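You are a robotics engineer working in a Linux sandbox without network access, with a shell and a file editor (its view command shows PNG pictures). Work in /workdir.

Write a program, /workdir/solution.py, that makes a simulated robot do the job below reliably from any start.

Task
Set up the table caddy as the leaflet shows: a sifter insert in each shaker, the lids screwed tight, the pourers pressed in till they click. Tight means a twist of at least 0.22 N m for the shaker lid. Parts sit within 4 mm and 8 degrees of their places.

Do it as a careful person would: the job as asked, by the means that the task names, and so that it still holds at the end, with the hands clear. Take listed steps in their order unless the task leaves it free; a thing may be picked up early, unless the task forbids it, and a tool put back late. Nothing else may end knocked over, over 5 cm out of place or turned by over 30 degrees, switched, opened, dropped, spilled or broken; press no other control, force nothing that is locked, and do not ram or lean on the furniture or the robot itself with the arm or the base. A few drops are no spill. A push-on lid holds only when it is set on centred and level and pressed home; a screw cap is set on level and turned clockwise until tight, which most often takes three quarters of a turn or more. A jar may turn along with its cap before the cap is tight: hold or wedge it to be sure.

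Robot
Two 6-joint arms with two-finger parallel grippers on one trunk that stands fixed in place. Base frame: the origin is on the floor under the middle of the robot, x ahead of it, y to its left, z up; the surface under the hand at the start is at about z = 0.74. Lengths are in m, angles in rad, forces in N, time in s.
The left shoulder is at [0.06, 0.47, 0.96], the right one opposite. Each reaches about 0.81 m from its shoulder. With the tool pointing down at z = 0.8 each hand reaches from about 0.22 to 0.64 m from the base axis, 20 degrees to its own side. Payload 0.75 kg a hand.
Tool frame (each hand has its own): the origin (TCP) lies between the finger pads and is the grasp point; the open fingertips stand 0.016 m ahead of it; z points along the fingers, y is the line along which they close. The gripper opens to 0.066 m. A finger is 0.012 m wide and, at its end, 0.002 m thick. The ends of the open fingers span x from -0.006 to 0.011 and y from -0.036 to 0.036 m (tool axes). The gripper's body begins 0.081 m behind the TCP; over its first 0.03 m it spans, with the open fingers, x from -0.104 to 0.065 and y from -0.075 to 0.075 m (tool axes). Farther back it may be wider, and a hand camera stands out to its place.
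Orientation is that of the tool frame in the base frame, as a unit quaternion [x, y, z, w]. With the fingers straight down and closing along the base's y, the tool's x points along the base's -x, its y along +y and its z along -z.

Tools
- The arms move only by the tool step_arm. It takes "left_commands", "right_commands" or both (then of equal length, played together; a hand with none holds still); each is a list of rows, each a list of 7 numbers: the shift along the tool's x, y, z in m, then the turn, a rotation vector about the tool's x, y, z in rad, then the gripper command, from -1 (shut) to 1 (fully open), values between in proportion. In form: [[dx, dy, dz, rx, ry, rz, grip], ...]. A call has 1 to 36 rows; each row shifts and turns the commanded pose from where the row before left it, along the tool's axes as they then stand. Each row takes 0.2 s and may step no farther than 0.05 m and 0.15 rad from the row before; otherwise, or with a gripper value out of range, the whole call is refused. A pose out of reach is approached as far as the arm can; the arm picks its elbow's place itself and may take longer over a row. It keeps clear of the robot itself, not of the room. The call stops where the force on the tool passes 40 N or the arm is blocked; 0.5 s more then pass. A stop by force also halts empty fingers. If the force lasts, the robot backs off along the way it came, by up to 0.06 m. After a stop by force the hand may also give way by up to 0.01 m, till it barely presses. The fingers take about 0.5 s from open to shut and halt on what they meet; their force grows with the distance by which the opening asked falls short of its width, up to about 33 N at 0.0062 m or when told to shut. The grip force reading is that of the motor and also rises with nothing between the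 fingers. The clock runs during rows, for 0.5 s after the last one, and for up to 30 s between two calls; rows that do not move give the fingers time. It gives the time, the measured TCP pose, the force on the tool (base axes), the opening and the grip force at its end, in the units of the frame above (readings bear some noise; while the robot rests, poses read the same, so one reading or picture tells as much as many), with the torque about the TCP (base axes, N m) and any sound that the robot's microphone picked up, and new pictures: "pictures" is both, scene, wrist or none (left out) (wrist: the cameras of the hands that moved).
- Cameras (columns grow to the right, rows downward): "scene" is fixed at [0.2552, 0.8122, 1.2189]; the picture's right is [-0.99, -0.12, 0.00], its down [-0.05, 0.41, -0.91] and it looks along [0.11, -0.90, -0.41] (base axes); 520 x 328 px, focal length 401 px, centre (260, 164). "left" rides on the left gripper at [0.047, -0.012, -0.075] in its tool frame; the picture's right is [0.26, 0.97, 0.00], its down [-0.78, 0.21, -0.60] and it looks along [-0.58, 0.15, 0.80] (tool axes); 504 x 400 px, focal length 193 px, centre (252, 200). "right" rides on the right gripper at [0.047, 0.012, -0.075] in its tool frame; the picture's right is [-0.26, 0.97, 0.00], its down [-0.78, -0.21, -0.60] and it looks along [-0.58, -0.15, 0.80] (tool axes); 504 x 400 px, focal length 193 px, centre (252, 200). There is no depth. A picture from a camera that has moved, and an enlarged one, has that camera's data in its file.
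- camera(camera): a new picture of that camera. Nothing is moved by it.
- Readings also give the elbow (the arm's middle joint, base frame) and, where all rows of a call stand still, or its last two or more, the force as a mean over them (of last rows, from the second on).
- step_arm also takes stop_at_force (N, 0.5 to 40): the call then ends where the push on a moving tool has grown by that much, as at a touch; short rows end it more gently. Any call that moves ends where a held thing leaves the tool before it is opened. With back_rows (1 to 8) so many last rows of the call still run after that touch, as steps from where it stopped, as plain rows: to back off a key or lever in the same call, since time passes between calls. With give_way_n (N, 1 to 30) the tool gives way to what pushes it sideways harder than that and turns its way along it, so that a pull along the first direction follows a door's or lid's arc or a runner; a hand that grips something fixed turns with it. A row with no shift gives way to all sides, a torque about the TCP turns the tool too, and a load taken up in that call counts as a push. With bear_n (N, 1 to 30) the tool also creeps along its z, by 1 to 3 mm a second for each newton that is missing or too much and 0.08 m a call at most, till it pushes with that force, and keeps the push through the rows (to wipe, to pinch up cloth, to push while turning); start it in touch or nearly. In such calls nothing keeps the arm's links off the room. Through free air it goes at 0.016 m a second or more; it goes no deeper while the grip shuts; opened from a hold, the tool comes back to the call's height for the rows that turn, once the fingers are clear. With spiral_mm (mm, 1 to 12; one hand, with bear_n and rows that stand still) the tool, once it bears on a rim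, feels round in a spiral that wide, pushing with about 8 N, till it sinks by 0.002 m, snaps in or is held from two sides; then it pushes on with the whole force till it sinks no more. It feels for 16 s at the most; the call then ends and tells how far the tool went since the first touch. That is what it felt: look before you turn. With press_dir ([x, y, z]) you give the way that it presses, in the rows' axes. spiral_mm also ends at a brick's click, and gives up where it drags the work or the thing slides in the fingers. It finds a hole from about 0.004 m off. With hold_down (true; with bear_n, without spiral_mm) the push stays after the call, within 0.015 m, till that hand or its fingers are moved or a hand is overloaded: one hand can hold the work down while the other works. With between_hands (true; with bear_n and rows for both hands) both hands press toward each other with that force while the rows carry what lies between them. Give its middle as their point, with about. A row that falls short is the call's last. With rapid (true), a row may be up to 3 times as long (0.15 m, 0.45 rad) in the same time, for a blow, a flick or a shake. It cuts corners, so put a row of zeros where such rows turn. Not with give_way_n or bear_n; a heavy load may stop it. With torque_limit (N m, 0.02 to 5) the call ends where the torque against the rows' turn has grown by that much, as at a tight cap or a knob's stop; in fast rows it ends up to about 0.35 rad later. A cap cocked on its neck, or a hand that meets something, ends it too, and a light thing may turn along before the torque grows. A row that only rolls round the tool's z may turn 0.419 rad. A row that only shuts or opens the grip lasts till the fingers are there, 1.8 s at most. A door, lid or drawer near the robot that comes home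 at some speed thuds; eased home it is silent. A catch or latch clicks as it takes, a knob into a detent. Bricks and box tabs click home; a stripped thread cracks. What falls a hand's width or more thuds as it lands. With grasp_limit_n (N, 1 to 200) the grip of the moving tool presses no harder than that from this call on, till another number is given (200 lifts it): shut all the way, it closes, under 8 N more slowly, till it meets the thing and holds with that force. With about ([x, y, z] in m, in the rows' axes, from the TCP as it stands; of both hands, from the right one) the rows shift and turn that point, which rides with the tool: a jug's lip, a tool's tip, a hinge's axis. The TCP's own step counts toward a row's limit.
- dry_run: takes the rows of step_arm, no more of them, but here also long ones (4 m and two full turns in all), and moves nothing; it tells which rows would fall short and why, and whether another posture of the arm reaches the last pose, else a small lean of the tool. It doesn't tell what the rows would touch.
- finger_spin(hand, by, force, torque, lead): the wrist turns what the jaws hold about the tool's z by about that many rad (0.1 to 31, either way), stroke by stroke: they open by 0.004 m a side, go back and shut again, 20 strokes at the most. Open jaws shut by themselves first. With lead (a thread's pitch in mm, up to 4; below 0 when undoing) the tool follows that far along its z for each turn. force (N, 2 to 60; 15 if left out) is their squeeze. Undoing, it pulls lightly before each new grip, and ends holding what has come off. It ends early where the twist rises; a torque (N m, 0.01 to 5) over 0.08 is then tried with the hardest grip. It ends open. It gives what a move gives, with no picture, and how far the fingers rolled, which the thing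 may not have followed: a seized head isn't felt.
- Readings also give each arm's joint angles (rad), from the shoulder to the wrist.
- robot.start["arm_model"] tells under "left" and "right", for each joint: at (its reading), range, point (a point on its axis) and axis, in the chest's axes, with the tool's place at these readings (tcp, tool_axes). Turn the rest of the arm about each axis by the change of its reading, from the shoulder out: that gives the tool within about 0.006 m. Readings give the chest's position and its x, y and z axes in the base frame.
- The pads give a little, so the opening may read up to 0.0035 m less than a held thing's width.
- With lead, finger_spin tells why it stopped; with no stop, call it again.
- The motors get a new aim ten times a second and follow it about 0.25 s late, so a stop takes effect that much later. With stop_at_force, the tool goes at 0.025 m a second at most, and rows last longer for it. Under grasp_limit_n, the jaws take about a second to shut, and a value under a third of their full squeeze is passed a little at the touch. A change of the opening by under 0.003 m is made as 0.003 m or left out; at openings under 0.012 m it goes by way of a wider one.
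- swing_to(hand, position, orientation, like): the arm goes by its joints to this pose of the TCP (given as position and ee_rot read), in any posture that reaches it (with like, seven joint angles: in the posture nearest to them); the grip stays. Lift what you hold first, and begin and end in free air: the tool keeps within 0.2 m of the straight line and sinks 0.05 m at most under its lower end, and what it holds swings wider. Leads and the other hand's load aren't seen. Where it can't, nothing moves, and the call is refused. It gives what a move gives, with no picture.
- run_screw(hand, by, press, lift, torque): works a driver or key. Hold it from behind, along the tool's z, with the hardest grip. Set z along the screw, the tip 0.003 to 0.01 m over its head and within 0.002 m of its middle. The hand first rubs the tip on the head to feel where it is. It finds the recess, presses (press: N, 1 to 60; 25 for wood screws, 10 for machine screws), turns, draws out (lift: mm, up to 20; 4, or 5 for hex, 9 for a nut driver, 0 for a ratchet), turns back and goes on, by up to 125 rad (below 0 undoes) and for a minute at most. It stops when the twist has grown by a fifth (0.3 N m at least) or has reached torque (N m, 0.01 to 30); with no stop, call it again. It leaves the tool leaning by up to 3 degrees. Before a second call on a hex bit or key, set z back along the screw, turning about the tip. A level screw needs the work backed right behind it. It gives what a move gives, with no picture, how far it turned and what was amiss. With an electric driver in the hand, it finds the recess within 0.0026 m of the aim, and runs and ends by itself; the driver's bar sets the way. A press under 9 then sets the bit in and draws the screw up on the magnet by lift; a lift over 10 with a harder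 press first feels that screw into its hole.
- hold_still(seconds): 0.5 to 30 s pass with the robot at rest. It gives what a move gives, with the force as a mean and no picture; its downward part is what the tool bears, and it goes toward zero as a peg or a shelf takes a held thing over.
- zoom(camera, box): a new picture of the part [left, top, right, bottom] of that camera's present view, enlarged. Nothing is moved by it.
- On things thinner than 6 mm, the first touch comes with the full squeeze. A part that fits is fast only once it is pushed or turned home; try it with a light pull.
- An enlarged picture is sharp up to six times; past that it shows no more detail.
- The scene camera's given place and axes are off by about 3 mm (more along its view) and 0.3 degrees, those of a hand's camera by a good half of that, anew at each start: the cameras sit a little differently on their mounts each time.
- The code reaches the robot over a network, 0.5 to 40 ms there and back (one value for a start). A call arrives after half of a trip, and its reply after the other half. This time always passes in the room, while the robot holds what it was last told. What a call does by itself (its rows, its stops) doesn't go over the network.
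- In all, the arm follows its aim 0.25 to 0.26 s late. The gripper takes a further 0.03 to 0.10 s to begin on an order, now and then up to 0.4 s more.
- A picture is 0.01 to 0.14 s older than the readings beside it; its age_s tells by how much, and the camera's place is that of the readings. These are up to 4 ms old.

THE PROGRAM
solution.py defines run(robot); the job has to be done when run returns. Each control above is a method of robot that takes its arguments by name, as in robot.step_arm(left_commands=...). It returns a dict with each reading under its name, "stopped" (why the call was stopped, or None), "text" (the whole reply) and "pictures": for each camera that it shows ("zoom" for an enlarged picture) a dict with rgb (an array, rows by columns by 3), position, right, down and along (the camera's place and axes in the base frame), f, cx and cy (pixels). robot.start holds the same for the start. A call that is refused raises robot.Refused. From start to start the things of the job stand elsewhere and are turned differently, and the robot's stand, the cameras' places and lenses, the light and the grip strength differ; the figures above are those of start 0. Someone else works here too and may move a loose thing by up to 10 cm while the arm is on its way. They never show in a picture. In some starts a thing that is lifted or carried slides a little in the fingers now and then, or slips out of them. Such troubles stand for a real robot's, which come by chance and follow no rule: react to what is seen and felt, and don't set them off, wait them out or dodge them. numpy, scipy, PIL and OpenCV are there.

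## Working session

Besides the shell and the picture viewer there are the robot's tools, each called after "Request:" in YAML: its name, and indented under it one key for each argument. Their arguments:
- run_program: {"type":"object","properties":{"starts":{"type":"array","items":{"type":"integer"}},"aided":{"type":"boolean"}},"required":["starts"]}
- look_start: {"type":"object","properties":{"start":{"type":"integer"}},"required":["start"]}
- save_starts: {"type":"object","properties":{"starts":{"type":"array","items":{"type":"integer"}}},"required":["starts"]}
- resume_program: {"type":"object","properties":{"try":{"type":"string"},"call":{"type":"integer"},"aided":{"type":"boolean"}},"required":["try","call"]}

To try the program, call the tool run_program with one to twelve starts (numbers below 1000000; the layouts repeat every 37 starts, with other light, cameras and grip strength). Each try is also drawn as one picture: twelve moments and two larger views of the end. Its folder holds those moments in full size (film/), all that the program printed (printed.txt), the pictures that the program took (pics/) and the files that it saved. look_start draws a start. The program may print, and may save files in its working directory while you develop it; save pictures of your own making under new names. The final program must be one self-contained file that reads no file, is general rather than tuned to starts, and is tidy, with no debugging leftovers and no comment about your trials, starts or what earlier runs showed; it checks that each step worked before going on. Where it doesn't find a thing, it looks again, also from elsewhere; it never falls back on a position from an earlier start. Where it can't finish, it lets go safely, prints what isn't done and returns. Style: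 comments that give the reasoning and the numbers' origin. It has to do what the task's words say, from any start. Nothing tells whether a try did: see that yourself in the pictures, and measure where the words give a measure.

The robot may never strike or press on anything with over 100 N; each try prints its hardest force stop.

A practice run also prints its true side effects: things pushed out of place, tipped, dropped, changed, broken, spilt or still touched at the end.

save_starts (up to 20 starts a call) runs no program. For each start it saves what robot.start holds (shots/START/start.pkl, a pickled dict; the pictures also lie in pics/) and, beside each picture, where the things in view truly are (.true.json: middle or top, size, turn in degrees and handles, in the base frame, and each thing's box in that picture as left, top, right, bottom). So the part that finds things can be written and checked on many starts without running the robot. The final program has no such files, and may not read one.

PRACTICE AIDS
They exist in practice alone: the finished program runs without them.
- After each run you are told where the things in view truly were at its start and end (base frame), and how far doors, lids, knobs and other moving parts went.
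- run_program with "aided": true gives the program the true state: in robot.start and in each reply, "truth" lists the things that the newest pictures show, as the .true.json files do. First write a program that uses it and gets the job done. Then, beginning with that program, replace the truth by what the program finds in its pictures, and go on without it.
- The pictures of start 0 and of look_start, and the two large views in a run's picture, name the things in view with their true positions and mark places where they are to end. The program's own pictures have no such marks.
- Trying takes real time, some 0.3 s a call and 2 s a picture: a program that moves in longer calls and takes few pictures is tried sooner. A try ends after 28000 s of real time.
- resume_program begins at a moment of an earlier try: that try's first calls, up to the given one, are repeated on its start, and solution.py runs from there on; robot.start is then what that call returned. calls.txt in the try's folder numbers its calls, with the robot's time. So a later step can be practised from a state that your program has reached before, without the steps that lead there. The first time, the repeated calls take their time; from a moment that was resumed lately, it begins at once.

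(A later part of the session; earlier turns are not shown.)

```bash
cd /workdir; cat src/40_calibration.py src/50_shapes.py src/55_kinds.py
```

```text
# ---------------------------------------------------------------- caddy, board and calibration
# Heights of the table and of the yellow board on it, and the caddy's measures. The caddy's
# frame lies in the middle of its top: x runs along the rows, y from the labels to the back.
TABLE_Z, BOARD_Z, CADDY_Z = 0.740, 0.754, 0.782
CADDY_SIZE, BOARD_SIZE = np.array([0.29, 0.16]), np.array([0.32, 0.88])
# Each place as the leaflet shows it: x, y, length and width of the opening.
PLACES = {
    "chilli flakes": (-0.105, -0.042, 0.0465, 0.0465), "oregano": (-0.035, -0.042, 0.0465, 0.0465),
    "cheese": (0.035, -0.042, 0.0465, 0.0465), "salt": (0.105, -0.042, 0.0465, 0.0465),
    "olive oil": (-0.105, 0.030, 0.0465, 0.0465), "chilli oil": (-0.035, 0.030, 0.0465, 0.0465),
    "vinegar": (0.035, 0.030, 0.0465, 0.0465), "toothpicks": (0.105, 0.020, 0.031, 0.031),
    "card": (0.105, 0.0645, 0.0575, 0.0035),
}
BRIGHTER = np.array([0.0, 0.0, 1.0])
LESS_YELLOW = np.array([-0.5, -1.0, 0.0])


def rectangle(x, y, length, width, step):
    """Points round a level rectangle, with their outward normals."""
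    points, normals = [], []
    for k in range(4):
        n, t = compass(k * np.pi / 2), compass((k + 1) * np.pi / 2)
        half, side = (length / 2, width) if k % 2 == 0 else (width / 2, length)
        for s in span(max(side / 2 - step * 0.7, 0), step):
            points.append([x, y, 0] + n * half + t * s)
            normals.append(n)
    return np.array(points), np.array(normals)


POCKET_EDGES = [np.vstack(a) for a in zip(*(rectangle(*p, 0.008) for p in PLACES.values()))]


def flat_pose(x, y, yaw, z):
    return pose([x, y, z], rot_z(yaw))


def board_and_wood(view):
    """Masks of the board's yellow, about (0.07, 0.30) in `tones`, and the caddy's red brown."""
    c = tones(cv2.GaussianBlur(view.rgb, (0, 0), 0.8)) - view.kin.cast
    red, warm = c[..., 0], c[..., 1]
    board = (warm > 0.17) & (red < 0.45 * warm) & (red > -0.1 * warm)
    wood = (warm > 0.08) & (red > 0.6 * warm) & (red < 3 * warm) & (red > 0.14)
    return board, wood


def from_above(views, masks, z, corner, shape, step):
    """For each cell of a level grid, the share of the views in which a mask covers it."""
    cells = grid(corner[0] + np.arange(shape[0]) * step, corner[1] + np.arange(shape[1]) * step, [z])
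    hits, seen = np.zeros(len(cells)), np.zeros(len(cells))
    for view, mask in zip(views, masks):
        uv = view.project(cells)
        weight = sample(view.free, uv, True) / norm(cells - view.eye) ** 2
        hits += weight * sample(mask.astype(np.uint8), uv, True)
        seen += weight
    return (hits / (seen + 1)).reshape(shape).astype(np.float32)


def best_box(share, corner, step, size, yaws):
    """Middle and heading of the box of this size that holds most of a map's patch."""
    best = (-np.inf,)
    n = int(norm(size) / step) | 1
    cells = grid(span(n // 2, 1), span(n // 2, 1), [0]) * step
    for yaw in yaws:
        box = (abs(cells @ rot_z(yaw))[:, :2] < size / 2).all(1).reshape(n, n).astype(np.float32)
        fit = cv2.filter2D(share - 0.4, -1, box, borderType=cv2.BORDER_CONSTANT)
        i, j = np.unravel_index(fit.argmax(), fit.shape)
        best = max(best, (fit[i, j] / box.sum(), corner[0] + i * step, corner[1] + j * step, yaw))
    return np.array(best[1:]) if best[0] > 0.05 else None


def pocket_match(view, caddies):
    """How well the pockets' rims, dark inside, show at each of these caddy poses."""
    points, normals = POCKET_EDGES
    sides = [view.project(np.einsum("kij,nj->kni", caddies[:, :3, :3], points + s * normals)
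                          + caddies[:, None, :3, 3]) for s in (0.002, -0.002)]
    grey = np.log(cv2.GaussianBlur(view.rgb[..., 0], (0, 0), 0.7).astype(np.float32) + 12)
    step = np.clip(sample(grey, sides[0]) - sample(grey, sides[1]), -0.2, 0.2)
    return (step * sample(view.free, sides[0], True) * sample(view.free, sides[1], True)).sum(1)


def search_caddy(view, x, y, yaw, far, turn):
    """The best match near a guess, first in steps of 4 mm and then of 1.5 mm."""
    for shifts, turns in ((span(far, 0.004), span(turn, 0.04)), (span(0.003, 0.0015), span(0.03, 0.015))):
        tries = grid(x + shifts, y + shifts, yaw + turns)
        scores = pocket_match(view, np.array([flat_pose(*t, CADDY_Z) for t in tries]))
        x, y, yaw = tries[scores.argmax()]
    return scores.max(), flat_pose(x, y, yaw, CADDY_Z)


def board_edges(view, board):
    """The board's outline as this view has it: its foot where the side shows, else its top."""
    points, normals = rectangle(0, 0, *BOARD_SIZE, 0.015)
    side_shows = ((apply(inv(board), view.eye) - points) * normals).sum(1) > 0
    return points - np.outer(side_shows, UP) * (BOARD_Z - TABLE_Z), normals


def calibrate(views, kins):
    """Finds caddy and board, and with them the arms' errors, from all the views together.

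    Returns the poses of the caddy and of the board's top, or None."""
    for kin in kins:
        kin.cast = colour_cast([v.rgb for v in views if v.kin is kin])
    corner, shape, step = np.array([0.15, -0.8]), (175, 375), 0.004
    boards, woods = zip(*(board_and_wood(v) for v in views))
    wood = from_above(views, woods, CADDY_Z, corner, shape, step)
    rough = best_box(wood, corner, step, CADDY_SIZE, span(np.pi / 2, 0.04))
    yellow = from_above(views, boards, BOARD_Z, corner, shape, step)
    board = best_box(np.maximum(yellow, wood / 2), corner, step, BOARD_SIZE, span(0.15, 0.015))
    if rough is None or board is None:
        return None

    # Uncalibrated cameras disagree by up to 4 cm, so each view finds the pockets by itself.
    # The slot and the small pocket tell the caddy's two ends apart.
    good = [v for v in views if v.sees(apply(flat_pose(*rough[:3], CADDY_Z), POCKET_EDGES[0])).mean() > 0.6
            and norm(v.eye[:2] - rough[:2]) < 0.35]
    matches = [[search_caddy(v, *rough[:2], rough[2] + flip, 0.04, 0.12) for v in good] for flip in (0, np.pi)]
    flip = int(np.argmax([sum(score for score, _ in m) for m in matches]))
    found = {v: T for v, (score, T) in zip(good, matches[flip]) if score > 8}
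    if any(sum(v.kin is k for v in found) < 2 for k in kins):
        return None

    n = len(Kinematics.SIGMA)
    first = np.r_[np.zeros(2 * n), rough[:2], rough[2] + flip * np.pi, board]
    sigma = np.r_[Kinematics.SIGMA, Kinematics.SIGMA, 0.03, 0.03, 0.1, 0.03, 0.03, 0.1]

    def unpack(x):
        x = first + x
        return ({k: x[i * n:][:n] for i, k in enumerate(kins)},
                flat_pose(*x[-6:-3], CADDY_Z), flat_pose(*x[-3:], BOARD_Z))

    def residual(x):
        errors, caddy, board = unpack(x)
        cameras = {v: v.true_pose(errors[v.kin]) for v in views}
        return np.concatenate([
            ((v.project(apply(caddy if pockets else board, p), cameras[v]) - uv) * normal).sum(1)
            for v, pockets, p, uv, normal in edges])

    x = np.zeros(len(sigma))
    for k, (pocket_reach, board_reach) in enumerate([(3, 0), (4, 14), (3, 6), (2, 3), (2, 2)]):
        edges = []
        errors, caddy, board = unpack(x)
        for v in views:
            if k > 0 or v in found:
                T = caddy if k > 0 else found[v]
                p, out = POCKET_EDGES[0], POCKET_EDGES[1] @ T[:3, :3].T
                uv, normal, strength = v.snap(apply(T, p), out, np.cross(UP, out), pocket_reach, towards=BRIGHTER)
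                ok = (strength > 0.05) & (norm(apply(T, p) - v.eye) < 0.45)
                edges.append((v, True, p[ok], uv[ok], normal[ok]))
            if board_reach:
                p, out = board_edges(v, board)
                out = out @ board[:3, :3].T
                uv, normal, strength = v.snap(apply(board, p), out, np.cross(UP, out), board_reach, towards=LESS_YELLOW)
                ok = (strength > 0.1) & (norm(apply(board, p) - v.eye) < 0.55)
                edges.append((v, False, p[ok], uv[ok], normal[ok]))
        for scale in ([20, 3, 1] if k == 0 else [pocket_reach / 2.5]):
            x, r, _ = robust_fit(residual, sigma, scale, x)
        errors, caddy, board = unpack(x)
        for kin in kins:
            kin.errors = errors[kin]
        for v in views:
            v.T = v.true_pose()
    return (caddy, board) if np.median(abs(r)) < 0.7 else None
# ---------------------------------------------------------------- the parts' shapes
# A shape is a list of short edge pieces. Its frame lies in the middle of its foot, z up.
# Measures are in mm here, taken from close pictures of the parts.

def ring(radius, count=20):
    a = np.arange(count) * 2 * np.pi / count
    return np.c_[np.cos(a), np.sin(a)] * radius * 2 / (1 + np.cos(np.pi / count))


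def square(half, corner):
    """A square with rounded corners."""
    return np.array([(half - corner) * np.sqrt(2) * compass((k + 0.5) * np.pi / 2)[:2]
                     + corner * compass((k + j / 2) * np.pi / 2)[:2] for k in range(4) for j in range(3)])


def edge(a, b, normal, outward, paint, weight, beyond=None):
    """Pieces of about 9 mm. A face's edge shows while the face does; the edge between two
    faces of a round wall (`beyond` is the second) shows where it is the wall's outline."""
    count = max(1, int(round(norm(b - a) / 9)))
    return [(a + (b - a) * (k + 0.5) / count, unit(b - a), normal, outward,
             np.zeros(3) if beyond is None else beyond, paint, weight * norm(b - a) / count)
            for k in range(count)]


def face(corners, paint, weight=1.0, hole=False):
    """A flat face or a mark on one; its corners go anticlockwise seen from outside."""
    corners = np.array(corners, float)
    following = np.roll(corners, -1, 0)
    normal = unit(np.cross(corners, following).sum(0))
    return sum((edge(a, b, normal, np.cross(unit(b - a), normal) * (-1 if hole else 1), paint, weight)
                for a, b in zip(corners, following)), [])


def level(outline, z):
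    return np.c_[outline, np.full(len(outline), z)]


def wall(low, high, paint, weight=1.0, rims=(True, True)):
    """The wall between two outlines."""
    along = unit(np.roll(low, -1, 0) - low)
    normals = unit(np.cross(along, high - low))
    pieces = []
    for k, n in enumerate(normals):
        j, rise = (k + 1) % len(low), np.cross(n, along[k])
        pieces += edge(low[k], high[k], n, unit(n + normals[k - 1]), paint, weight, normals[k - 1])
        if rims[0]:
            pieces += edge(low[k], low[j], n, -rise, paint, weight)
        if rims[1]:
            pieces += edge(high[k], high[j], n, rise, paint, weight)
    return pieces


def block(outline, z0, z1, paint, top=None, weight=1.0):
    low, high = level(outline, z0), level(outline, z1)
    return (wall(low, high, paint, weight, (True, False)) + face(high, top or paint, weight)
            + face(low[::-1], paint, weight))


def marks(left, right, low, high, distance, sides, paint, weight):
    """The same oblong mark on several upright sides, the first of them facing along y."""
    corners = np.array([[distance, left, low], [distance, right, low], [distance, right, high], [distance, left, high]])
    return sum((face(corners @ rot_z(np.pi / 2 + 2 * np.pi * k / sides).T, paint, weight) for k in range(sides)), [])


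def tube(radius, z0, z1, paint, weight=1.0, rims=(False, False), count=20):
    return wall(level(ring(radius, count), z0), level(ring(radius, count), z1), paint, weight, rims)


def disc(radius, z, paint, weight=1.0, hole=False, at=(0, 0), count=20):
    return face(level(ring(radius, count) + at, z), paint, weight, hole)


def skyline(radius, z, paint, weight=1.0):
    """The top rim of a round wall, where it is the part's outline."""
    corners = level(ring(radius), z)
    return sum((edge(a, b, n, unit(n + UP), paint, weight, UP) for a, b in zip(corners, np.roll(corners, -1, 0))
                for n in [np.cross(unit(b - a), UP)]), [])


def bottle_edges(label, contents, label_z, inner, filled, neck_z, height, neck, bore):
    return (marks(-15.3, 15.3, label_z - 8.1, label_z + 8.1, 22.6, 4, label, 2.0)
            + block(square(inner, 3.5), 3, filled, contents, weight=0.7)
            + tube(neck, neck_z, height, "glass", 0.3)
            + disc(neck, height, "glass", 0.3) + disc(bore, height, "glass", 0.3, True))


def insert_edges():
    return (tube(18, 7.4, 12.5, "white", 0.3, (True, False)) + disc(17.7, 13, "white", 0.5) + skyline(17.8, 12.9, "white")
            + disc(2.4, 13, "black", 4.0, count=6)
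            + tube(15, 0, 3, "white", 0.4, (True, False)) + face(level(ring(15), 0)[::-1], "white", 0.5))


def lid_edges():
    return (tube(23, 0, 19, "black", 1.0, (True, False)) + disc(22.7, 19.7, "lid top")
            + face(level(ring(23), 0)[::-1], "black"))


def pot_edges():
    return (tube(15, 0, 42.5, "mirror", 0.5, (True, False)) + disc(14.8, 43, "steel")
            + face(level(ring(14.8), 0)[::-1], "mirror")
            + tube(11, 46, 61, "picks", 1.0, (True, True), 12))


def card_edges():
    """The sheet, its red band, and the stem and the bar of its number."""
    return (marks(-28, 28, 0, 100, 1, 2, "paper", 0.5) + marks(-28, 28, 93.2, 100, 1, 2, "red", 1.0)
            + marks(3.5, 11.5, 44, 72, 1, 2, "red", 1.0) + marks(-15.5, 15.5, 36.5, 43, 1, 2, "red", 1.0))


def pourer_edges():
    knee, tip = level(ring(3.2, 8), 48), level(ring(2.3, 8) + (0, 5), 66)
    return (tube(12.1, 18, 26.5, "black", 1.0, (True, False)) + disc(11.5, 27.5, "black")
            + disc(7.6, 30.3, "steel", count=12)
            + wall(level(ring(4.2, 8), 33), knee, "mirror", 0.5, (False, False))
            + wall(knee, tip, "mirror", 0.5, (False, False)) + face(tip, "mirror"))


def caddy_edges():
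    """The rim of its top and of each pocket."""
    def oblong(x, y, length, width):
        return level((np.array([(-1, -1), (1, -1), (1, 1), (-1, 1)]) * (length / 2, width / 2) + (x, y)) * 1000, 0)
    return face(oblong(0, 0, *CADDY_SIZE), "rim", 0.5) + sum((face(oblong(*p), "wood", hole=True) for p in PLACES.values()), [])


def on_leaflet(left, right, low, high):
    """An oblong on the leaflet, which leans back by 30 degrees; x points away from its reader."""
    return np.array([(v / 2, -u, v * 0.866) for u, v in [(left, low), (right, low), (right, high), (left, high)]])


def leaflet_edges():
    """The sheet, and its dark plan of the caddy."""
    return face(on_leaflet(-212, 212, 3, 303), "paper", 0.3)[::3] + face(on_leaflet(38, 162, 15, 83), "brown")[::2]


# Each paint as close pictures show it: its hue in degrees (the heading of the first two
# `tones`), how widely that strays, the least and the most saturation, and whether it is darker
# (-1) or lighter (1) than what lies beside it. Glare pales a colour and the board tinges it.
PAINTS = {
    "red": (19, 0.2, 0.3, 3, -1), "flakes": (48, 0.25, 0.15, 3, 0), "red oil": (25, 0.3, 0.08, 3, 0),
    "green": (110, 0.16, 0.25, 3, -1), "oregano": (101, 0.16, 0.1, 3, 0), "olive": (90, 0.1, 0.08, 3, 0),
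    "yellow": (77, 0.1, 0.42, 3, -1), "cheese": (80, 0.16, 0.06, 0.5, 0),
    "blue": (228, 0.16, 0.12, 3, -1), "salt": (76, 0.16, -0.15, 0.17, 0),
    "purple": (-27, 0.3, 0.12, 3, -1), "vinegar": (70, 0.16, -0.1, 0.4, 0),
    "white": (76, 0.16, -0.15, 0.16, 1), "black": (76, 0.16, -0.15, 0.6, -1),
    "lid top": (76, 0.16, -0.15, 0.17, 0), "steel": (70, 0.16, -0.15, 0.2, 1),
    "mirror": (70, 0.16, -0.15, 0.7, 0), "picks": (66, 0.1, 0.1, 0.7, 0),
    "paper": (65, 0.16, -0.15, 0.25, 0), "glass": (90, 0.16, -0.3, 0.6, 0),
    "brown": (42, 0.25, 0.05, 3, -1), "wood": (42, 0.25, 0.05, 3, 1), "rim": (42, 0.25, 0.05, 3, 0),
}


def paint_table(paints):
    hue, *rest = np.float32([PAINTS[p] for p in paints]).T
    return np.array([np.cos(np.radians(hue)), np.sin(np.radians(hue)), *rest])


def likeness(colours, c, s, strays, least, most):
    """From 0 to 1: how well colours match a paint, whose hue has this cosine and sine."""
    along = colours[..., 0] * c + colours[..., 1] * s
    across = (colours[..., 1] * c - colours[..., 0] * s) / (0.035 + strays * abs(along))
    return np.clip(np.minimum(along - least, most - along) * 10 + 0.5, 0, 1) * np.exp(-0.5 * across ** 2)


class Shape:
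    def __init__(self, pieces):
        points, along, normal, outward, beyond, paints, weight = zip(*pieces)
        self.along, self.normal, self.outward, self.beyond = np.float32([along, normal, outward, beyond])
        self.points, self.weight = np.float32(points) / 1000, np.float32(weight) / 1000
        self.paints = np.array(paints)
        self.looks, self.tone = np.split(paint_table(paints), [5])
        self.tone = self.tone[0]
        self.outline = self.beyond.any(1)
        self.middle = (self.points.min(0) + self.points.max(0)) / 2

    def showing(self, eyes):
        """How plainly each piece shows from these places (n, 3) in the shape's frame."""
        facing = eyes @ self.normal.T - (self.points * self.normal).sum(1)
        turns_away = facing * (eyes @ self.beyond.T - (self.points * self.beyond).sum(1)) < 0
        facing /= norm(eyes - self.middle)[:, None]
        return np.where(self.outline, turns_away, np.clip((facing - 0.1) * 2.5, 0, 1))

    def evidence(self, view, poses, straddle):
        """For each pose, the summed match of the pieces that show, and their summed weight.

        A piece matches where its paint lies `straddle` m inside it and another colour outside."""
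        local = np.float32(inv(view.T)) @ poses
        weight = self.showing(-np.einsum("kji,kj->ki", local[:, :3, :3], local[:, :3, 3])) * self.weight
        shown = np.flatnonzero(weight)
        k, n = np.divmod(shown, len(self.weight))
        ends = []  # pixels as complex numbers
        for s in (0, straddle):
            points = np.vstack([(self.points + np.float32(s) * self.outward).T, np.ones_like(self.weight)])
            x, y, z = ((local[:, axis] @ points).take(shown) for axis in range(3))
            ends.append((x + 1j * y) * (np.float32(view.f) / np.maximum(z, 1e-4)) + complex(*view.centre))
        across = ends[1] - ends[0]
        across *= np.maximum(1.7 / (abs(across) + 1e-6), 1)  # a picture blurs an edge over 3 pixels
        sides = [uv.view(np.float32).reshape(-1, 2) for uv in (ends[0] - across, ends[0] + across)]
        weight = weight.take(shown) * sample(view.free, sides[0], True) * sample(view.free, sides[1], True)
        inside, outside = map(view.colours, sides)
        step, tone = inside - outside, self.tone[n]
        contrast = np.hypot(step[:, 0], step[:, 1]) + np.where(tone, tone * step[:, 2], abs(step[:, 2]))
        match = likeness(inside, *self.looks.take(n, 1)) * np.clip(contrast * 4 - 0.15, 0, 1)
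        return np.bincount(k, weight * match, len(poses)), np.bincount(k, weight, len(poses))

    def match(self, views, poses, straddle, count=8):
        """From 0 to 1: how well the sharpest few views show this shape at each pose."""
        middles, poses = poses[:, :3, :3] @ self.middle + poses[:, :3, 3], np.float32(poses)
        cells, cell_of = np.unique(np.round(middles / 0.015) @ [1, 1j, 1e-3], return_index=True, return_inverse=True)[1:]
        best = sharpest(views, middles[cells], count)
        good, seen = np.zeros(len(poses)), np.full(len(poses), 0.15 * self.weight.sum())
        batch = 200000 // len(self.weight)
        for view, chosen in zip(views, best):
            used = np.flatnonzero(chosen[cell_of])
            for k in range(0, len(used), batch):
                some = used[k:k + batch]
                a, b = self.evidence(view, poses[some], straddle)
                good[some] += a
                seen[some] += b
        return good / seen

    def snap(self, view, T, reach):
        """Finds the pieces within `reach` m. Returns them, their pixels, normals and the pixels' size."""
        size, R = view.pixel_size(apply(T, self.middle)), T[:3, :3].T
        n = (self.showing(apply(inv(T), view.eye)[None])[0] > 0.3) & view.sees(apply(T, self.points))
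        n &= self.paints != "picks"  # they have no sharp outline
        if reach > 0.0015:
            n &= self.paints != "glass"  # too faint to be told from other edges nearby
        if not n.any():
            return np.zeros((0, 3)), np.zeros((0, 2)), np.zeros((0, 2)), size
        uv, normal, strength = view.snap(apply(T, self.points[n]), self.outward[n] @ R, self.along[n] @ R,
                                         max(reach / size, 1.5), self.tone[n])
        ok = strength > 0.04
        return self.points[n][ok], uv[ok], normal[ok], size

    def fit(self, views, T, sigma, reaches=(0.003, 0.002, 0.001)):
        return fit_edges([(self, T, v) for v in views], apply(T, self.middle), sigma, reaches) @ T


def fit_edges(members, middle, sigma, reaches=(0.003, 0.002, 0.001), x=np.zeros(6)):
    """The one move that lays the edges of all members (shape, pose, view) on their pictures'.

    sigma tells how far they may shift and turn about `middle`; reaches, how far to look in each round."""
    def move(x):
        return nudged(pose(middle), x) @ pose(-middle)

    def residual(x):
        M = move(x)
        return np.concatenate([((v.project(apply(M @ T, p)) - uv) * normal).sum(1) * size
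                               for (_, T, v), (p, uv, normal, size) in zip(members, edges)])

    for reach in reaches:
        edges = [shape.snap(v, move(x) @ T, reach) for shape, T, v in members]
        x = robust_fit(residual, sigma, reach / 2, x)[0]
    return move(x)
# ---------------------------------------------------------------- the kinds of parts

def tilted(angle, count):
    """Tipped by an angle towards each of several headings."""
    return [rot_z(a) @ rot_y(angle) for a in np.arange(count) * 2 * np.pi / count]


def turned(period, count):
    return [rot_z(a) for a in np.arange(count) * period / count]


def sketch(edges, count=48):
    """A few pieces that stand for them all in a first, wide search."""
    edges = [e for e in edges if e[5] != "glass" and (not e[4].any() or e[4][2] == 1)]
    total = np.cumsum([e[6] for e in edges])
    picked = np.unique(np.searchsorted(total, (np.arange(count) + 0.5) / count * total[-1]))
    return [(*edges[k][:6], total[-1] / len(picked)) for k in picked]


class Kind:
    """solids: (outline, from, to) in mm, which together hold the part.
    period: the turn about z after which it is the same again; 0 for a round part.
    key: a paint that few other things have. stances: the ways it may stand or lie.
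    sure: a match that only the true part reaches; other places stay under 0.7 of it."""

    def __init__(self, name, edges, solids, period, key, stances, sure, sunk=22):
        self.name, self.period, self.key, self.stances, self.sure = name, period, key, stances, sure
        self.shape, self.sketch = Shape(edges), Shape(sketch(edges))
        # What still shows once it is in its place.
        self.seated = Shape([e for e in edges if e[0][2] > sunk])
        self.solids = [np.vstack([level(outline, z0), level(outline, z1)]) / 1000 for outline, z0, z1 in solids]
        self.hull = np.vstack(self.solids)
        self.height = self.hull[:, 2].max()
        self.middle = UP * self.height / 2
        self.radius = norm(self.hull - self.middle).max()


# A bottle is square with cut corners. It stands, lies on a side, or lies on a cut corner.
BODY = np.array([(22.5, 17.5), (17.5, 22.5), (-17.5, 22.5), (-22.5, 17.5)])
BODY = np.vstack([BODY, -BODY])
BOTTLE_STANCES = [turned(np.pi / 2, 6), tilted(np.pi / 2, 24), [R @ rot_z(np.pi / 4) for R in tilted(np.pi / 2, 24)]]


def shaker(name, label, contents):
    return Kind(name, bottle_edges(label, contents, 34.2, 21.3, 51.5, 65, 78, 19, 16),
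                [(BODY, 0, 60), (ring(19, 12), 60, 78)], np.pi / 2, label, BOTTLE_STANCES, 0.4)


def cruet(name, label, contents):
    return Kind(name, bottle_edges(label, contents, 63, 20.6, 79, 106, 122, 12.2, 8.7),
                [(BODY, 0, 90), (ring(19, 12), 90, 100), (ring(12.2, 12), 100, 122)], np.pi / 2, label,
                BOTTLE_STANCES, 0.4)


SHAKERS = [shaker("chilli flakes", "red", "flakes"), shaker("oregano", "green", "oregano"),
           shaker("cheese", "yellow", "cheese"), shaker("salt", "blue", "salt")]
CRUETS = [cruet("olive oil", "green", "olive"), cruet("chilli oil", "red", "red oil"),
          cruet("vinegar", "purple", "vinegar")]
# Lids and inserts that have slid off the board lean on its edge.
INSERT = Kind("insert", insert_edges(), [(ring(15, 12), 0, 7.4), (ring(18, 12), 7.4, 13)], 0, None,
              [[np.eye(3)], tilted(0.8, 12)], 0.55, 7)
LID = Kind("lid", lid_edges(), [(ring(23, 12), 0, 20)], 0, None, [[np.eye(3)], tilted(0.53, 12)], 0.65, -1)
POT = Kind("toothpicks", pot_edges(), [(ring(15, 12), 0, 44), (ring(12, 12), 44, 62)], 0, None,
           [[np.eye(3)], tilted(np.pi / 2, 18), tilted(0.55, 8)], 0.45)
CARD = Kind("card", card_edges(), [(np.array([(28, 1), (-28, 1), (-28, -1), (28, -1)]), 0, 100)], np.pi, None,
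            [turned(np.pi, 18)], 0.3)
POURER = Kind("pourer", pourer_edges(), [(ring(8.5, 12), 0, 18), (ring(12.1, 12), 18, 30), (ring(5, 8) + (0, 2), 30, 66)],
              2 * np.pi, None, [[np.eye(3)]], 0.45, 17)
WANTED = {**dict.fromkeys(SHAKERS + CRUETS, 1), LID: 4, INSERT: 4, POURER: 3, CARD: 1, POT: 1}
CADDY, LEAFLET = Shape(caddy_edges()), Shape(leaflet_edges())
```

```bash
cd /workdir; cat src/58_world.py src/60_finding.py src/61_watching.py
```

```text
# ---------------------------------------------------------------- what stands where
TRAY_Z, TRAY_SIZE = 0.758, np.array([0.13, 0.195])
POCKET_DEPTH = 0.020
MAP_CORNER, MAP_STEP, MAP_SHAPE = np.array([0.0, -0.9]), 0.003, (360, 600)
MARGINS = (0.002, 0.005, 0.010, 0.020)  # room kept to the side, from the least to the wanted


def past_edge(T, size, points):
    """How far points lie outside a level oblong; below zero within it."""
    return (abs(apply(inv(T), points)[..., :2]) - size / 2).max(-1)


class Part:
    """A part of the job. `seat` is the place that it sits in; it is `done` once it stays there."""

    def __init__(self, kind, T):
        self.kind, self.pose, self.seat, self.done = kind, T, None, False
        self.tight = False
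        self.failed = []  # tool poses at which taking it has gone wrong

    @property
    def middle(self):
        return apply(self.pose, self.kind.middle)

    @property
    def shape(self):
        return self.kind.seated if self.seat else self.kind.shape

    @property
    def solids(self):
        return [apply(self.pose, s) for s in self.kind.solids]


class Seat:
    """A place that takes a part: a pocket of the caddy, or the top of what sits in the seat `below`."""

    def __init__(self, world, kind, below=None):
        self.world, self.kind, self.below = world, kind, below
        # How far the part's foot goes down past the mouth. A lid comes onto the insert's flange.
        self.depth = {INSERT: 0.0074, LID: 0.0106, POURER: 0.0178}.get(kind, POCKET_DEPTH)
        if below is None:
            self.name, self.local = kind.name, pose([*PLACES[kind.name][:2], 0])
        else:
            self.name, self.local = below.name, shifted(below.local, UP * (below.kind.height - below.depth))

    @property
    def mouth(self):
        """The part's pose as its foot is about to go in."""
        return self.world.caddy @ self.local

    @property
    def pose(self):
        return shifted(self.mouth, -UP * self.depth)

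    @property
    def occupant(self):
        return next((p for p in self.world.parts if p.seat is self), None)

    @property
    def under(self):
        return [] if self.below is None else [self.below.occupant] + self.below.under

    @property
    def filled(self):
        return self.occupant is not None and self.occupant.done


class Heights:
    """How high the things reach over each spot of the table, widened by each of the MARGINS."""

    def __init__(self, solids, sill):
        self.sill = sill
        heights = np.zeros(MAP_SHAPE, np.float32)
        for corners in sorted(solids, key=lambda s: s[:, 2].max()):
            cells = np.round(((corners[:, :2] - MAP_CORNER) / MAP_STEP - 0.5) * 16).astype(np.int32)
            cv2.fillConvexPoly(heights, cv2.convexHull(cells[:, ::-1].copy()), float(corners[:, 2].max()), shift=4)
        self.plain = heights.ravel()
        self.wide = []
        for margin in MARGINS:  # filling has already added half a cell
            n = int(margin / MAP_STEP)
            disc = norm(grid(span(n, 1), span(n, 1))) <= n + 0.3
            self.wide.append(cv2.dilate(heights, disc.reshape(2 * n + 1, -1).astype(np.uint8)).ravel())

    @staticmethod
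    def cells(x, y):
        i = np.clip((x - MAP_CORNER[0]) / MAP_STEP, 0, MAP_SHAPE[0] - 1).astype(np.int32)
        j = np.clip((y - MAP_CORNER[1]) / MAP_STEP, 0, MAP_SHAPE[1] - 1).astype(np.int32)
        return i * MAP_SHAPE[1] + j

    def room(self, poses, points, spare=0.0):
        """How many of the MARGINS a body keeps at each pose; `spare` is its room beneath."""
        points = np.float32(np.c_[points, np.ones(len(points))].T)
        kept = np.zeros(len(poses), int)
        for k in range(0, len(poses), 1000):
            x, y, z = (np.float32(poses[k:k + 1000, axis]) @ points for axis in range(3))
            z[(y < self.sill) & (abs(z - 1.017) < 0.035)] = 0  # the window's sill juts out of the wall
            cells, z = self.cells(x, y), z - np.float32(spare)
            kept[k:k + 1000] = sum((wide.take(cells) < z).all(1) for wide in self.wide)
        return kept


class World:
    """Poses of the board's top, the caddy, the tray and the leaflet; and the parts."""

    def __init__(self, board, caddy):
        self.board, self.caddy = board, caddy
        self.tray = self.leaflet = None
        self.holders, self.parts = [], []
        self.doubts = []  # blocks in which a lost part may stand
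        shakers, cruets = ([Seat(self, kind) for kind in kinds] for kinds in (SHAKERS, CRUETS))
        inserts = [Seat(self, INSERT, seat) for seat in shakers]
        # The leaflet's steps, in its order.
        self.steps = [shakers, inserts, [Seat(self, LID, seat) for seat in inserts], [Seat(self, POT)],
                      [Seat(self, CARD)], cruets, [Seat(self, POURER, seat) for seat in cruets]]

    def move_caddy(self, T):
        """It stays level on the board, and takes its parts along."""
        move = flat_pose(*T[:2, 3], heading(T[:, 0]), CADDY_Z) @ inv(self.caddy)
        self.caddy = move @ self.caddy
        for part in self.parts:
            if part.seat:
                part.pose = move @ part.pose

    def of(self, *kinds):
        return [p for p in self.parts if p.kind in kinds]

    @property
    def lacking(self):
        return [kind for kind, count in WANTED.items() if len(self.of(kind)) < count]

    def caddy_solid(self):
        return apply(self.caddy, grid([-0.145, 0.145], [-0.08, 0.08], [BOARD_Z - CADDY_Z, 0]))

    def furniture(self):
        """The room's measures are counted from the board's middle, as pictures of it give them."""
        solids = [apply(self.board, s) for s in (
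            grid([-0.21, 1], [-1, 1], [TABLE_Z - BOARD_Z]),
            grid([-0.16, 0.16], [-0.44, 0.44], [0]),
            grid([-1, 1], [-1, -0.6], [2]),  # the wall
            grid([0.05, 0.35], [0.54, 0.85], [0.06]))]  # the towel
        solids.append(grid([0, 0.13], [-0.3, 0.3], [2]))  # the robot's own trunk
        if self.tray is not None:
            solids.append(apply(self.tray, grid(*np.outer(TRAY_SIZE / 2, [-1, 1]), [0])))
        if self.leaflet is not None:  # as steps, and as a block over its stand
            solids += [apply(self.leaflet, grid([x - 0.01, 0.22], [-0.215, 0.215], [1.73 * x + 0.005]))
                       for x in np.arange(1, 16) / 100]
        return solids + self.holders + self.doubts

    def heights(self, *without):
        return Heights(self.furniture() + [self.caddy_solid()]
                       + [s for p in self.parts if p not in without for s in p.solids], self.board[1, 3] - 0.545)
# ---------------------------------------------------------------- finding the parts
SEARCH_STEP = 0.007


def resting(kind, R, places):
    """Poses with the part's middle over these places (x, y, level), its lowest point on the level."""
    poses = np.tile(pose(R=R), (len(places), 1, 1))
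    poses[:, :3, 3] = places - np.r_[(R @ kind.middle)[:2], (kind.hull @ R[2]).min()]
    return poses


def paint_maps(views, paint):
    for v in views:
        like = likeness(v.small - v.kin.cast, *paint_table([paint])[:5]) * v.free[::4, ::4]
        n = int(0.05 * v.f) | 1  # about a bottle's width, from a survey's distance
        yield np.minimum(cv2.blur(like, (n, n)), 0.04)


def hide(views, solids):
    """Takes what is already known out of the pictures, so that it is not found again as something else."""
    for v in views:
        for corners in solids:
            if (apply(inv(v.T), corners)[:, 2] > 0.02).all():
                cv2.fillConvexPoly(v.free, cv2.convexHull(np.round(v.project(corners)).astype(np.int32)), 0)


def table_cells(board):
    """Places on the board and on the table round it, from its front edge and the wall on."""
    return apply(board, grid(np.arange(-0.21, 0.39, SEARCH_STEP), np.arange(-0.6, 0.6, SEARCH_STEP), [0])) * [1, 1, 0]


def keyed(kind, views, cells, area):
    """The cells, of this many m2, in whose neighbourhood the views show most of a kind's key paint."""
    middles, votes = cells + UP * (BOARD_Z + 0.03), 0
    chosen = sharpest(views, middles, 8)
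    for v, patch, used in zip(views, paint_maps(views, kind.key), chosen):
        votes = votes + used * sample(patch, v.project(middles) / 4)
    return cells[np.argsort(-votes / (chosen.sum(0) + 0.5))[:int(area / SEARCH_STEP ** 2)]]


def places_for(kind, stance, world, cells):
    """The cells where a part may rest in this stance, each with the height of what bears it."""
    board, tray = past_edge(world.board, BOARD_SIZE, cells), past_edge(world.tray, TRAY_SIZE, cells)
    upright = stance[0][2, 2]
    if kind in (CARD, POURER) and upright > 0.99:  # these stand only in their holders
        return cells[tray < 0] + UP * TRAY_Z
    if kind in (LID, INSERT) and 0.1 < upright < 0.99:
        return cells[abs(board - 0.005) < 0.012] + UP * TABLE_Z
    rim = 0.012 if kind is INSERT else 0  # the tray's white corners would pass for inserts
    return np.vstack([cells[tray < -rim] + UP * TRAY_Z, cells[(board < 0.005) & (tray > rim)] + UP * BOARD_Z,
                      cells[board > 0] + UP * TABLE_Z])


def polish(kind, views, T, far, turn, step):
    """The best pose on a fine grid near T, then fitted to the edges; and its match."""
    middle = apply(T, kind.middle)
    views = [v for v, good in zip(views, sharpest(views, middle[None], 8)) if good[0]]
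    if not views:
        return 0.0, T
    shifts = grid(span(far, step), span(far, step), [0])
    poses = np.vstack([np.tile(pose(middle, rot_z(yaw)) @ pose(-middle) @ T, (len(shifts), 1, 1)) for yaw in span(turn, 0.08)])
    poses[:, :3, 3] += np.tile(shifts, (len(poses) // len(shifts), 1))
    T = poses[kind.shape.match(views, poses, 1.3 * step).argmax()]
    tilt = 0.08 if 0.1 < abs(T[2, 2]) < 0.99 else 1e-4  # only a leaning part is free in its tilt
    T = kind.shape.fit(views, T, [0.004, 0.004, 0.002, tilt, tilt, 0.06 if turn else 1e-4])
    return kind.shape.match(views, T[None], 0.002)[0] * (0.93 if tilt > 0.01 else 1), T  # it fits more easily


def sightings(kind, stance, views, places, count):
    """The best few places for one stance, as (match, pose)."""
    if not len(places):
        return []
    poses = np.vstack([resting(kind, R, places) for R in stance])
    poses = poses[np.argsort(-kind.sketch.match(views, poses, 0.004, 4))[:150 * count]]
    scores = kind.shape.match(views, poses, 0.004)
    middles = poses[:, :3, :3] @ kind.middle + poses[:, :3, 3]
    found = []
    for _ in range(count):
        k = scores.argmax()
        if scores[k] > 0.1:
            found.append(polish(kind, views, poses[k], 0.005, 0.16 if len(stance) > 1 else 0, 0.0025))
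        scores[norm(middles - middles[k]) < 0.025] = 0
    return found


def look_round(kind, views, world, middle, far):
    """The best (match, pose) in any stance within `far` of a place."""
    cells = grid(span(far, SEARCH_STEP), span(far, SEARCH_STEP), [0]) + middle * [1, 1, 0]
    found = [f for stance in kind.stances
             for f in sightings(kind, stance, views, places_for(kind, stance, world, cells), 1)]
    return max(found, key=lambda f: f[0], default=(0.0, None))


def find_tray(views, world):
    """The tray is the one large patch on the board that is neither yellow nor wood."""
    corner, shape, step = np.array([0.15, -0.8]), (175, 375), 0.004
    grey = from_above(views, [~np.logical_or(*board_and_wood(v)) for v in views], TRAY_Z, corner, shape, step)
    cells = grid(corner[0] + np.arange(shape[0]) * step, corner[1] + np.arange(shape[1]) * step, [0])
    grey *= (past_edge(world.board, BOARD_SIZE, cells) < -0.01).reshape(shape)
    tray = best_box(grey, corner, step, TRAY_SIZE, span(np.pi / 2, 0.04))
    return None if tray is None else flat_pose(*tray, TRAY_Z)


def find_leaflet(views, world):
    """It stands behind the board and faces the robot."""
    poses = np.array([world.board @ flat_pose(*t, TABLE_Z - BOARD_Z)
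                      for t in grid(np.arange(0.16, 0.3, 0.008), span(0.2, 0.008), span(0.24, 0.04))])
    return LEAFLET.fit(views, poses[LEAFLET.match(views, poses, 0.006).argmax()],
                       [0.005, 0.005, 1e-4, 1e-4, 1e-4, 0.03], (0.006, 0.003))


def find_parts(views, world, near=None, far=0.0):
    """Adds the parts that the world still lacks, and returns faint sightings of any not found.

    Standing parts on the board come first, being quick to find; the search widens for the rest."""
    views = [v.copy() for v in views]
    hide(views, [world.caddy_solid()] + [s for p in world.parts for s in p.solids]
         + [apply(world.leaflet, on_leaflet(-212, 212, 0, 303) / 1000)])
    cells, faint = table_cells(world.board), []
    if near is not None:
        cells = cells[norm(cells[:, :2] - near[:2]) < far]
    for wide in (False, True):
        for kind, count in WANTED.items():
            missing = count - len(world.of(kind))
            if not missing:
                continue
            some = cells if wide else cells[past_edge(world.board, BOARD_SIZE, cells) < 0.01]
            some = keyed(kind, views, some, 0.06) if kind.key and len(some) else some
            seen = [f for stance in kind.stances[:None if wide else 1]
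                    for f in sightings(kind, stance, views, places_for(kind, stance, world, some), missing + 1)]
            for match, T in sorted(seen, key=lambda f: -f[0]):
                middle = apply(T, kind.middle)
                if not missing or match < 0.5 * kind.sure or not any(v.sees(middle) for v in views):
                    continue
                match, T = max(polish(kind, views, T, 0, 0, 0.002), look_round(kind, views, world, middle, 0.007),
                               key=lambda f: f[0])
                if match > kind.sure:
                    world.parts.append(Part(kind, T))
                    world.parts[-1].match = match  #D
                    hide(views, world.parts[-1].solids)
                    missing -= 1
                elif wide:
                    faint.append((match / kind.sure, kind, middle))
    return sorted((f for f in faint if f[1] in world.lacking), key=lambda f: -f[0])
# ---------------------------------------------------------------- close looks at known things
FIXED = 1e-4  # a sigma that holds an unknown in its place


def without_nearer(view, parts, middle=None):
    """A copy of a view less the parts that stand nearer than a place, or less all of them."""
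    view = view.copy()
    limit = np.inf if middle is None else norm(middle - view.eye) - 1e-4
    hide([view], [s for p in parts if norm(p.middle - view.eye) < limit for s in p.solids])
    return view


def agreement(members, moves, straddle):
    """From 0 to 1 for each move: how well the members (shape, pose, view) show after it."""
    good, seen = sum(np.array(shape.evidence(view, np.float32(moves @ T), straddle)) for shape, T, view in members)
    return good / (seen + 0.02)


def locate(members, middle, search, sigma):
    """Tries a grid of shifts and turns as wide as `search`, then fits. Returns the match and the move."""
    twists = grid(*(span(far, step) for far, step in zip(search, [0.0025] * 3 + [0.05] * 3)))
    moves = pose(middle + twists[:, :3], Rotation.from_rotvec(twists[:, 3:]).as_matrix()) @ pose(-middle)
    scores = agreement(members, moves, 0.003) * (1 - 0.002 * norm(twists / sigma) ** 2)
    move = fit_edges(members, middle, sigma, x=twists[scores.argmax()])
    return agreement(members, move[None], 0.002)[0], move


def locate_part(world, part, views):
    """A part that rests on something. Returns the match and its pose."""
    tilt = 0.08 if 0.1 < abs(part.pose[2, 2]) < 0.99 else FIXED
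    turns = part.kind.period or part.pose[2, 2] < 0.99
    members = [(part.shape, part.pose, without_nearer(v, world.parts, part.middle)) for v in views]
    match, move = locate(members, part.middle, [0.0075, 0.0075, 0, 0, 0, 0.15 * bool(turns)],
                         [0.004, 0.004, 0.0015, tilt, tilt, 0.08 if turns else FIXED])
    return match, move @ part.pose


def locate_held(arm, view):
    """The pads fix a part across the fingers, but it may slide and pivot between them.
    Returns the match and the tool's pose in the part's frame."""
    view = view.copy()
    view.T = inv(arm.pose) @ view.T
    T = inv(arm.hold)
    match, move = locate([(arm.load.kind.shape, T, view)], UP * PAD, [0.0075, 0, 0.0075, 0, 0.2, 0],
                         [0.003, 0.001, 0.003, 0.015, 0.08, 0.015])
    return match, inv(move @ T)


def locate_caddy(world, views, middle):
    """The caddy with all that sits in it. Returns the match and its pose as these views have it;
    its height and tilt take up what error the arm still has in this posture."""
    members = [(CADDY, world.caddy, without_nearer(v, world.parts)) for v in views]
    members += [(p.shape, p.pose, without_nearer(v, world.parts, p.middle)) for v in views for p in world.parts if p.done]
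    match, move = locate(members, middle, [0.005, 0.005, 0, 0, 0, 0.05], [0.004, 0.004, 0.0012, 0.006, 0.006, 0.03])
    return match, move @ world.caddy


def seating_error(world, part, views):
    """The match of a part in its seat, and the twist from where it belongs to where it is."""
    members = [(part.shape, part.pose, without_nearer(v, world.parts, part.middle)) for v in views]
    match, move = locate(members, part.middle, [0, 0, 0.005, 0, 0, 0], [0.002, 0.002, 0.004, 0.08, 0.08, 0.08 if part.kind.period else FIXED])
    return match, between(pose(part.middle), move @ pose(part.middle))
```

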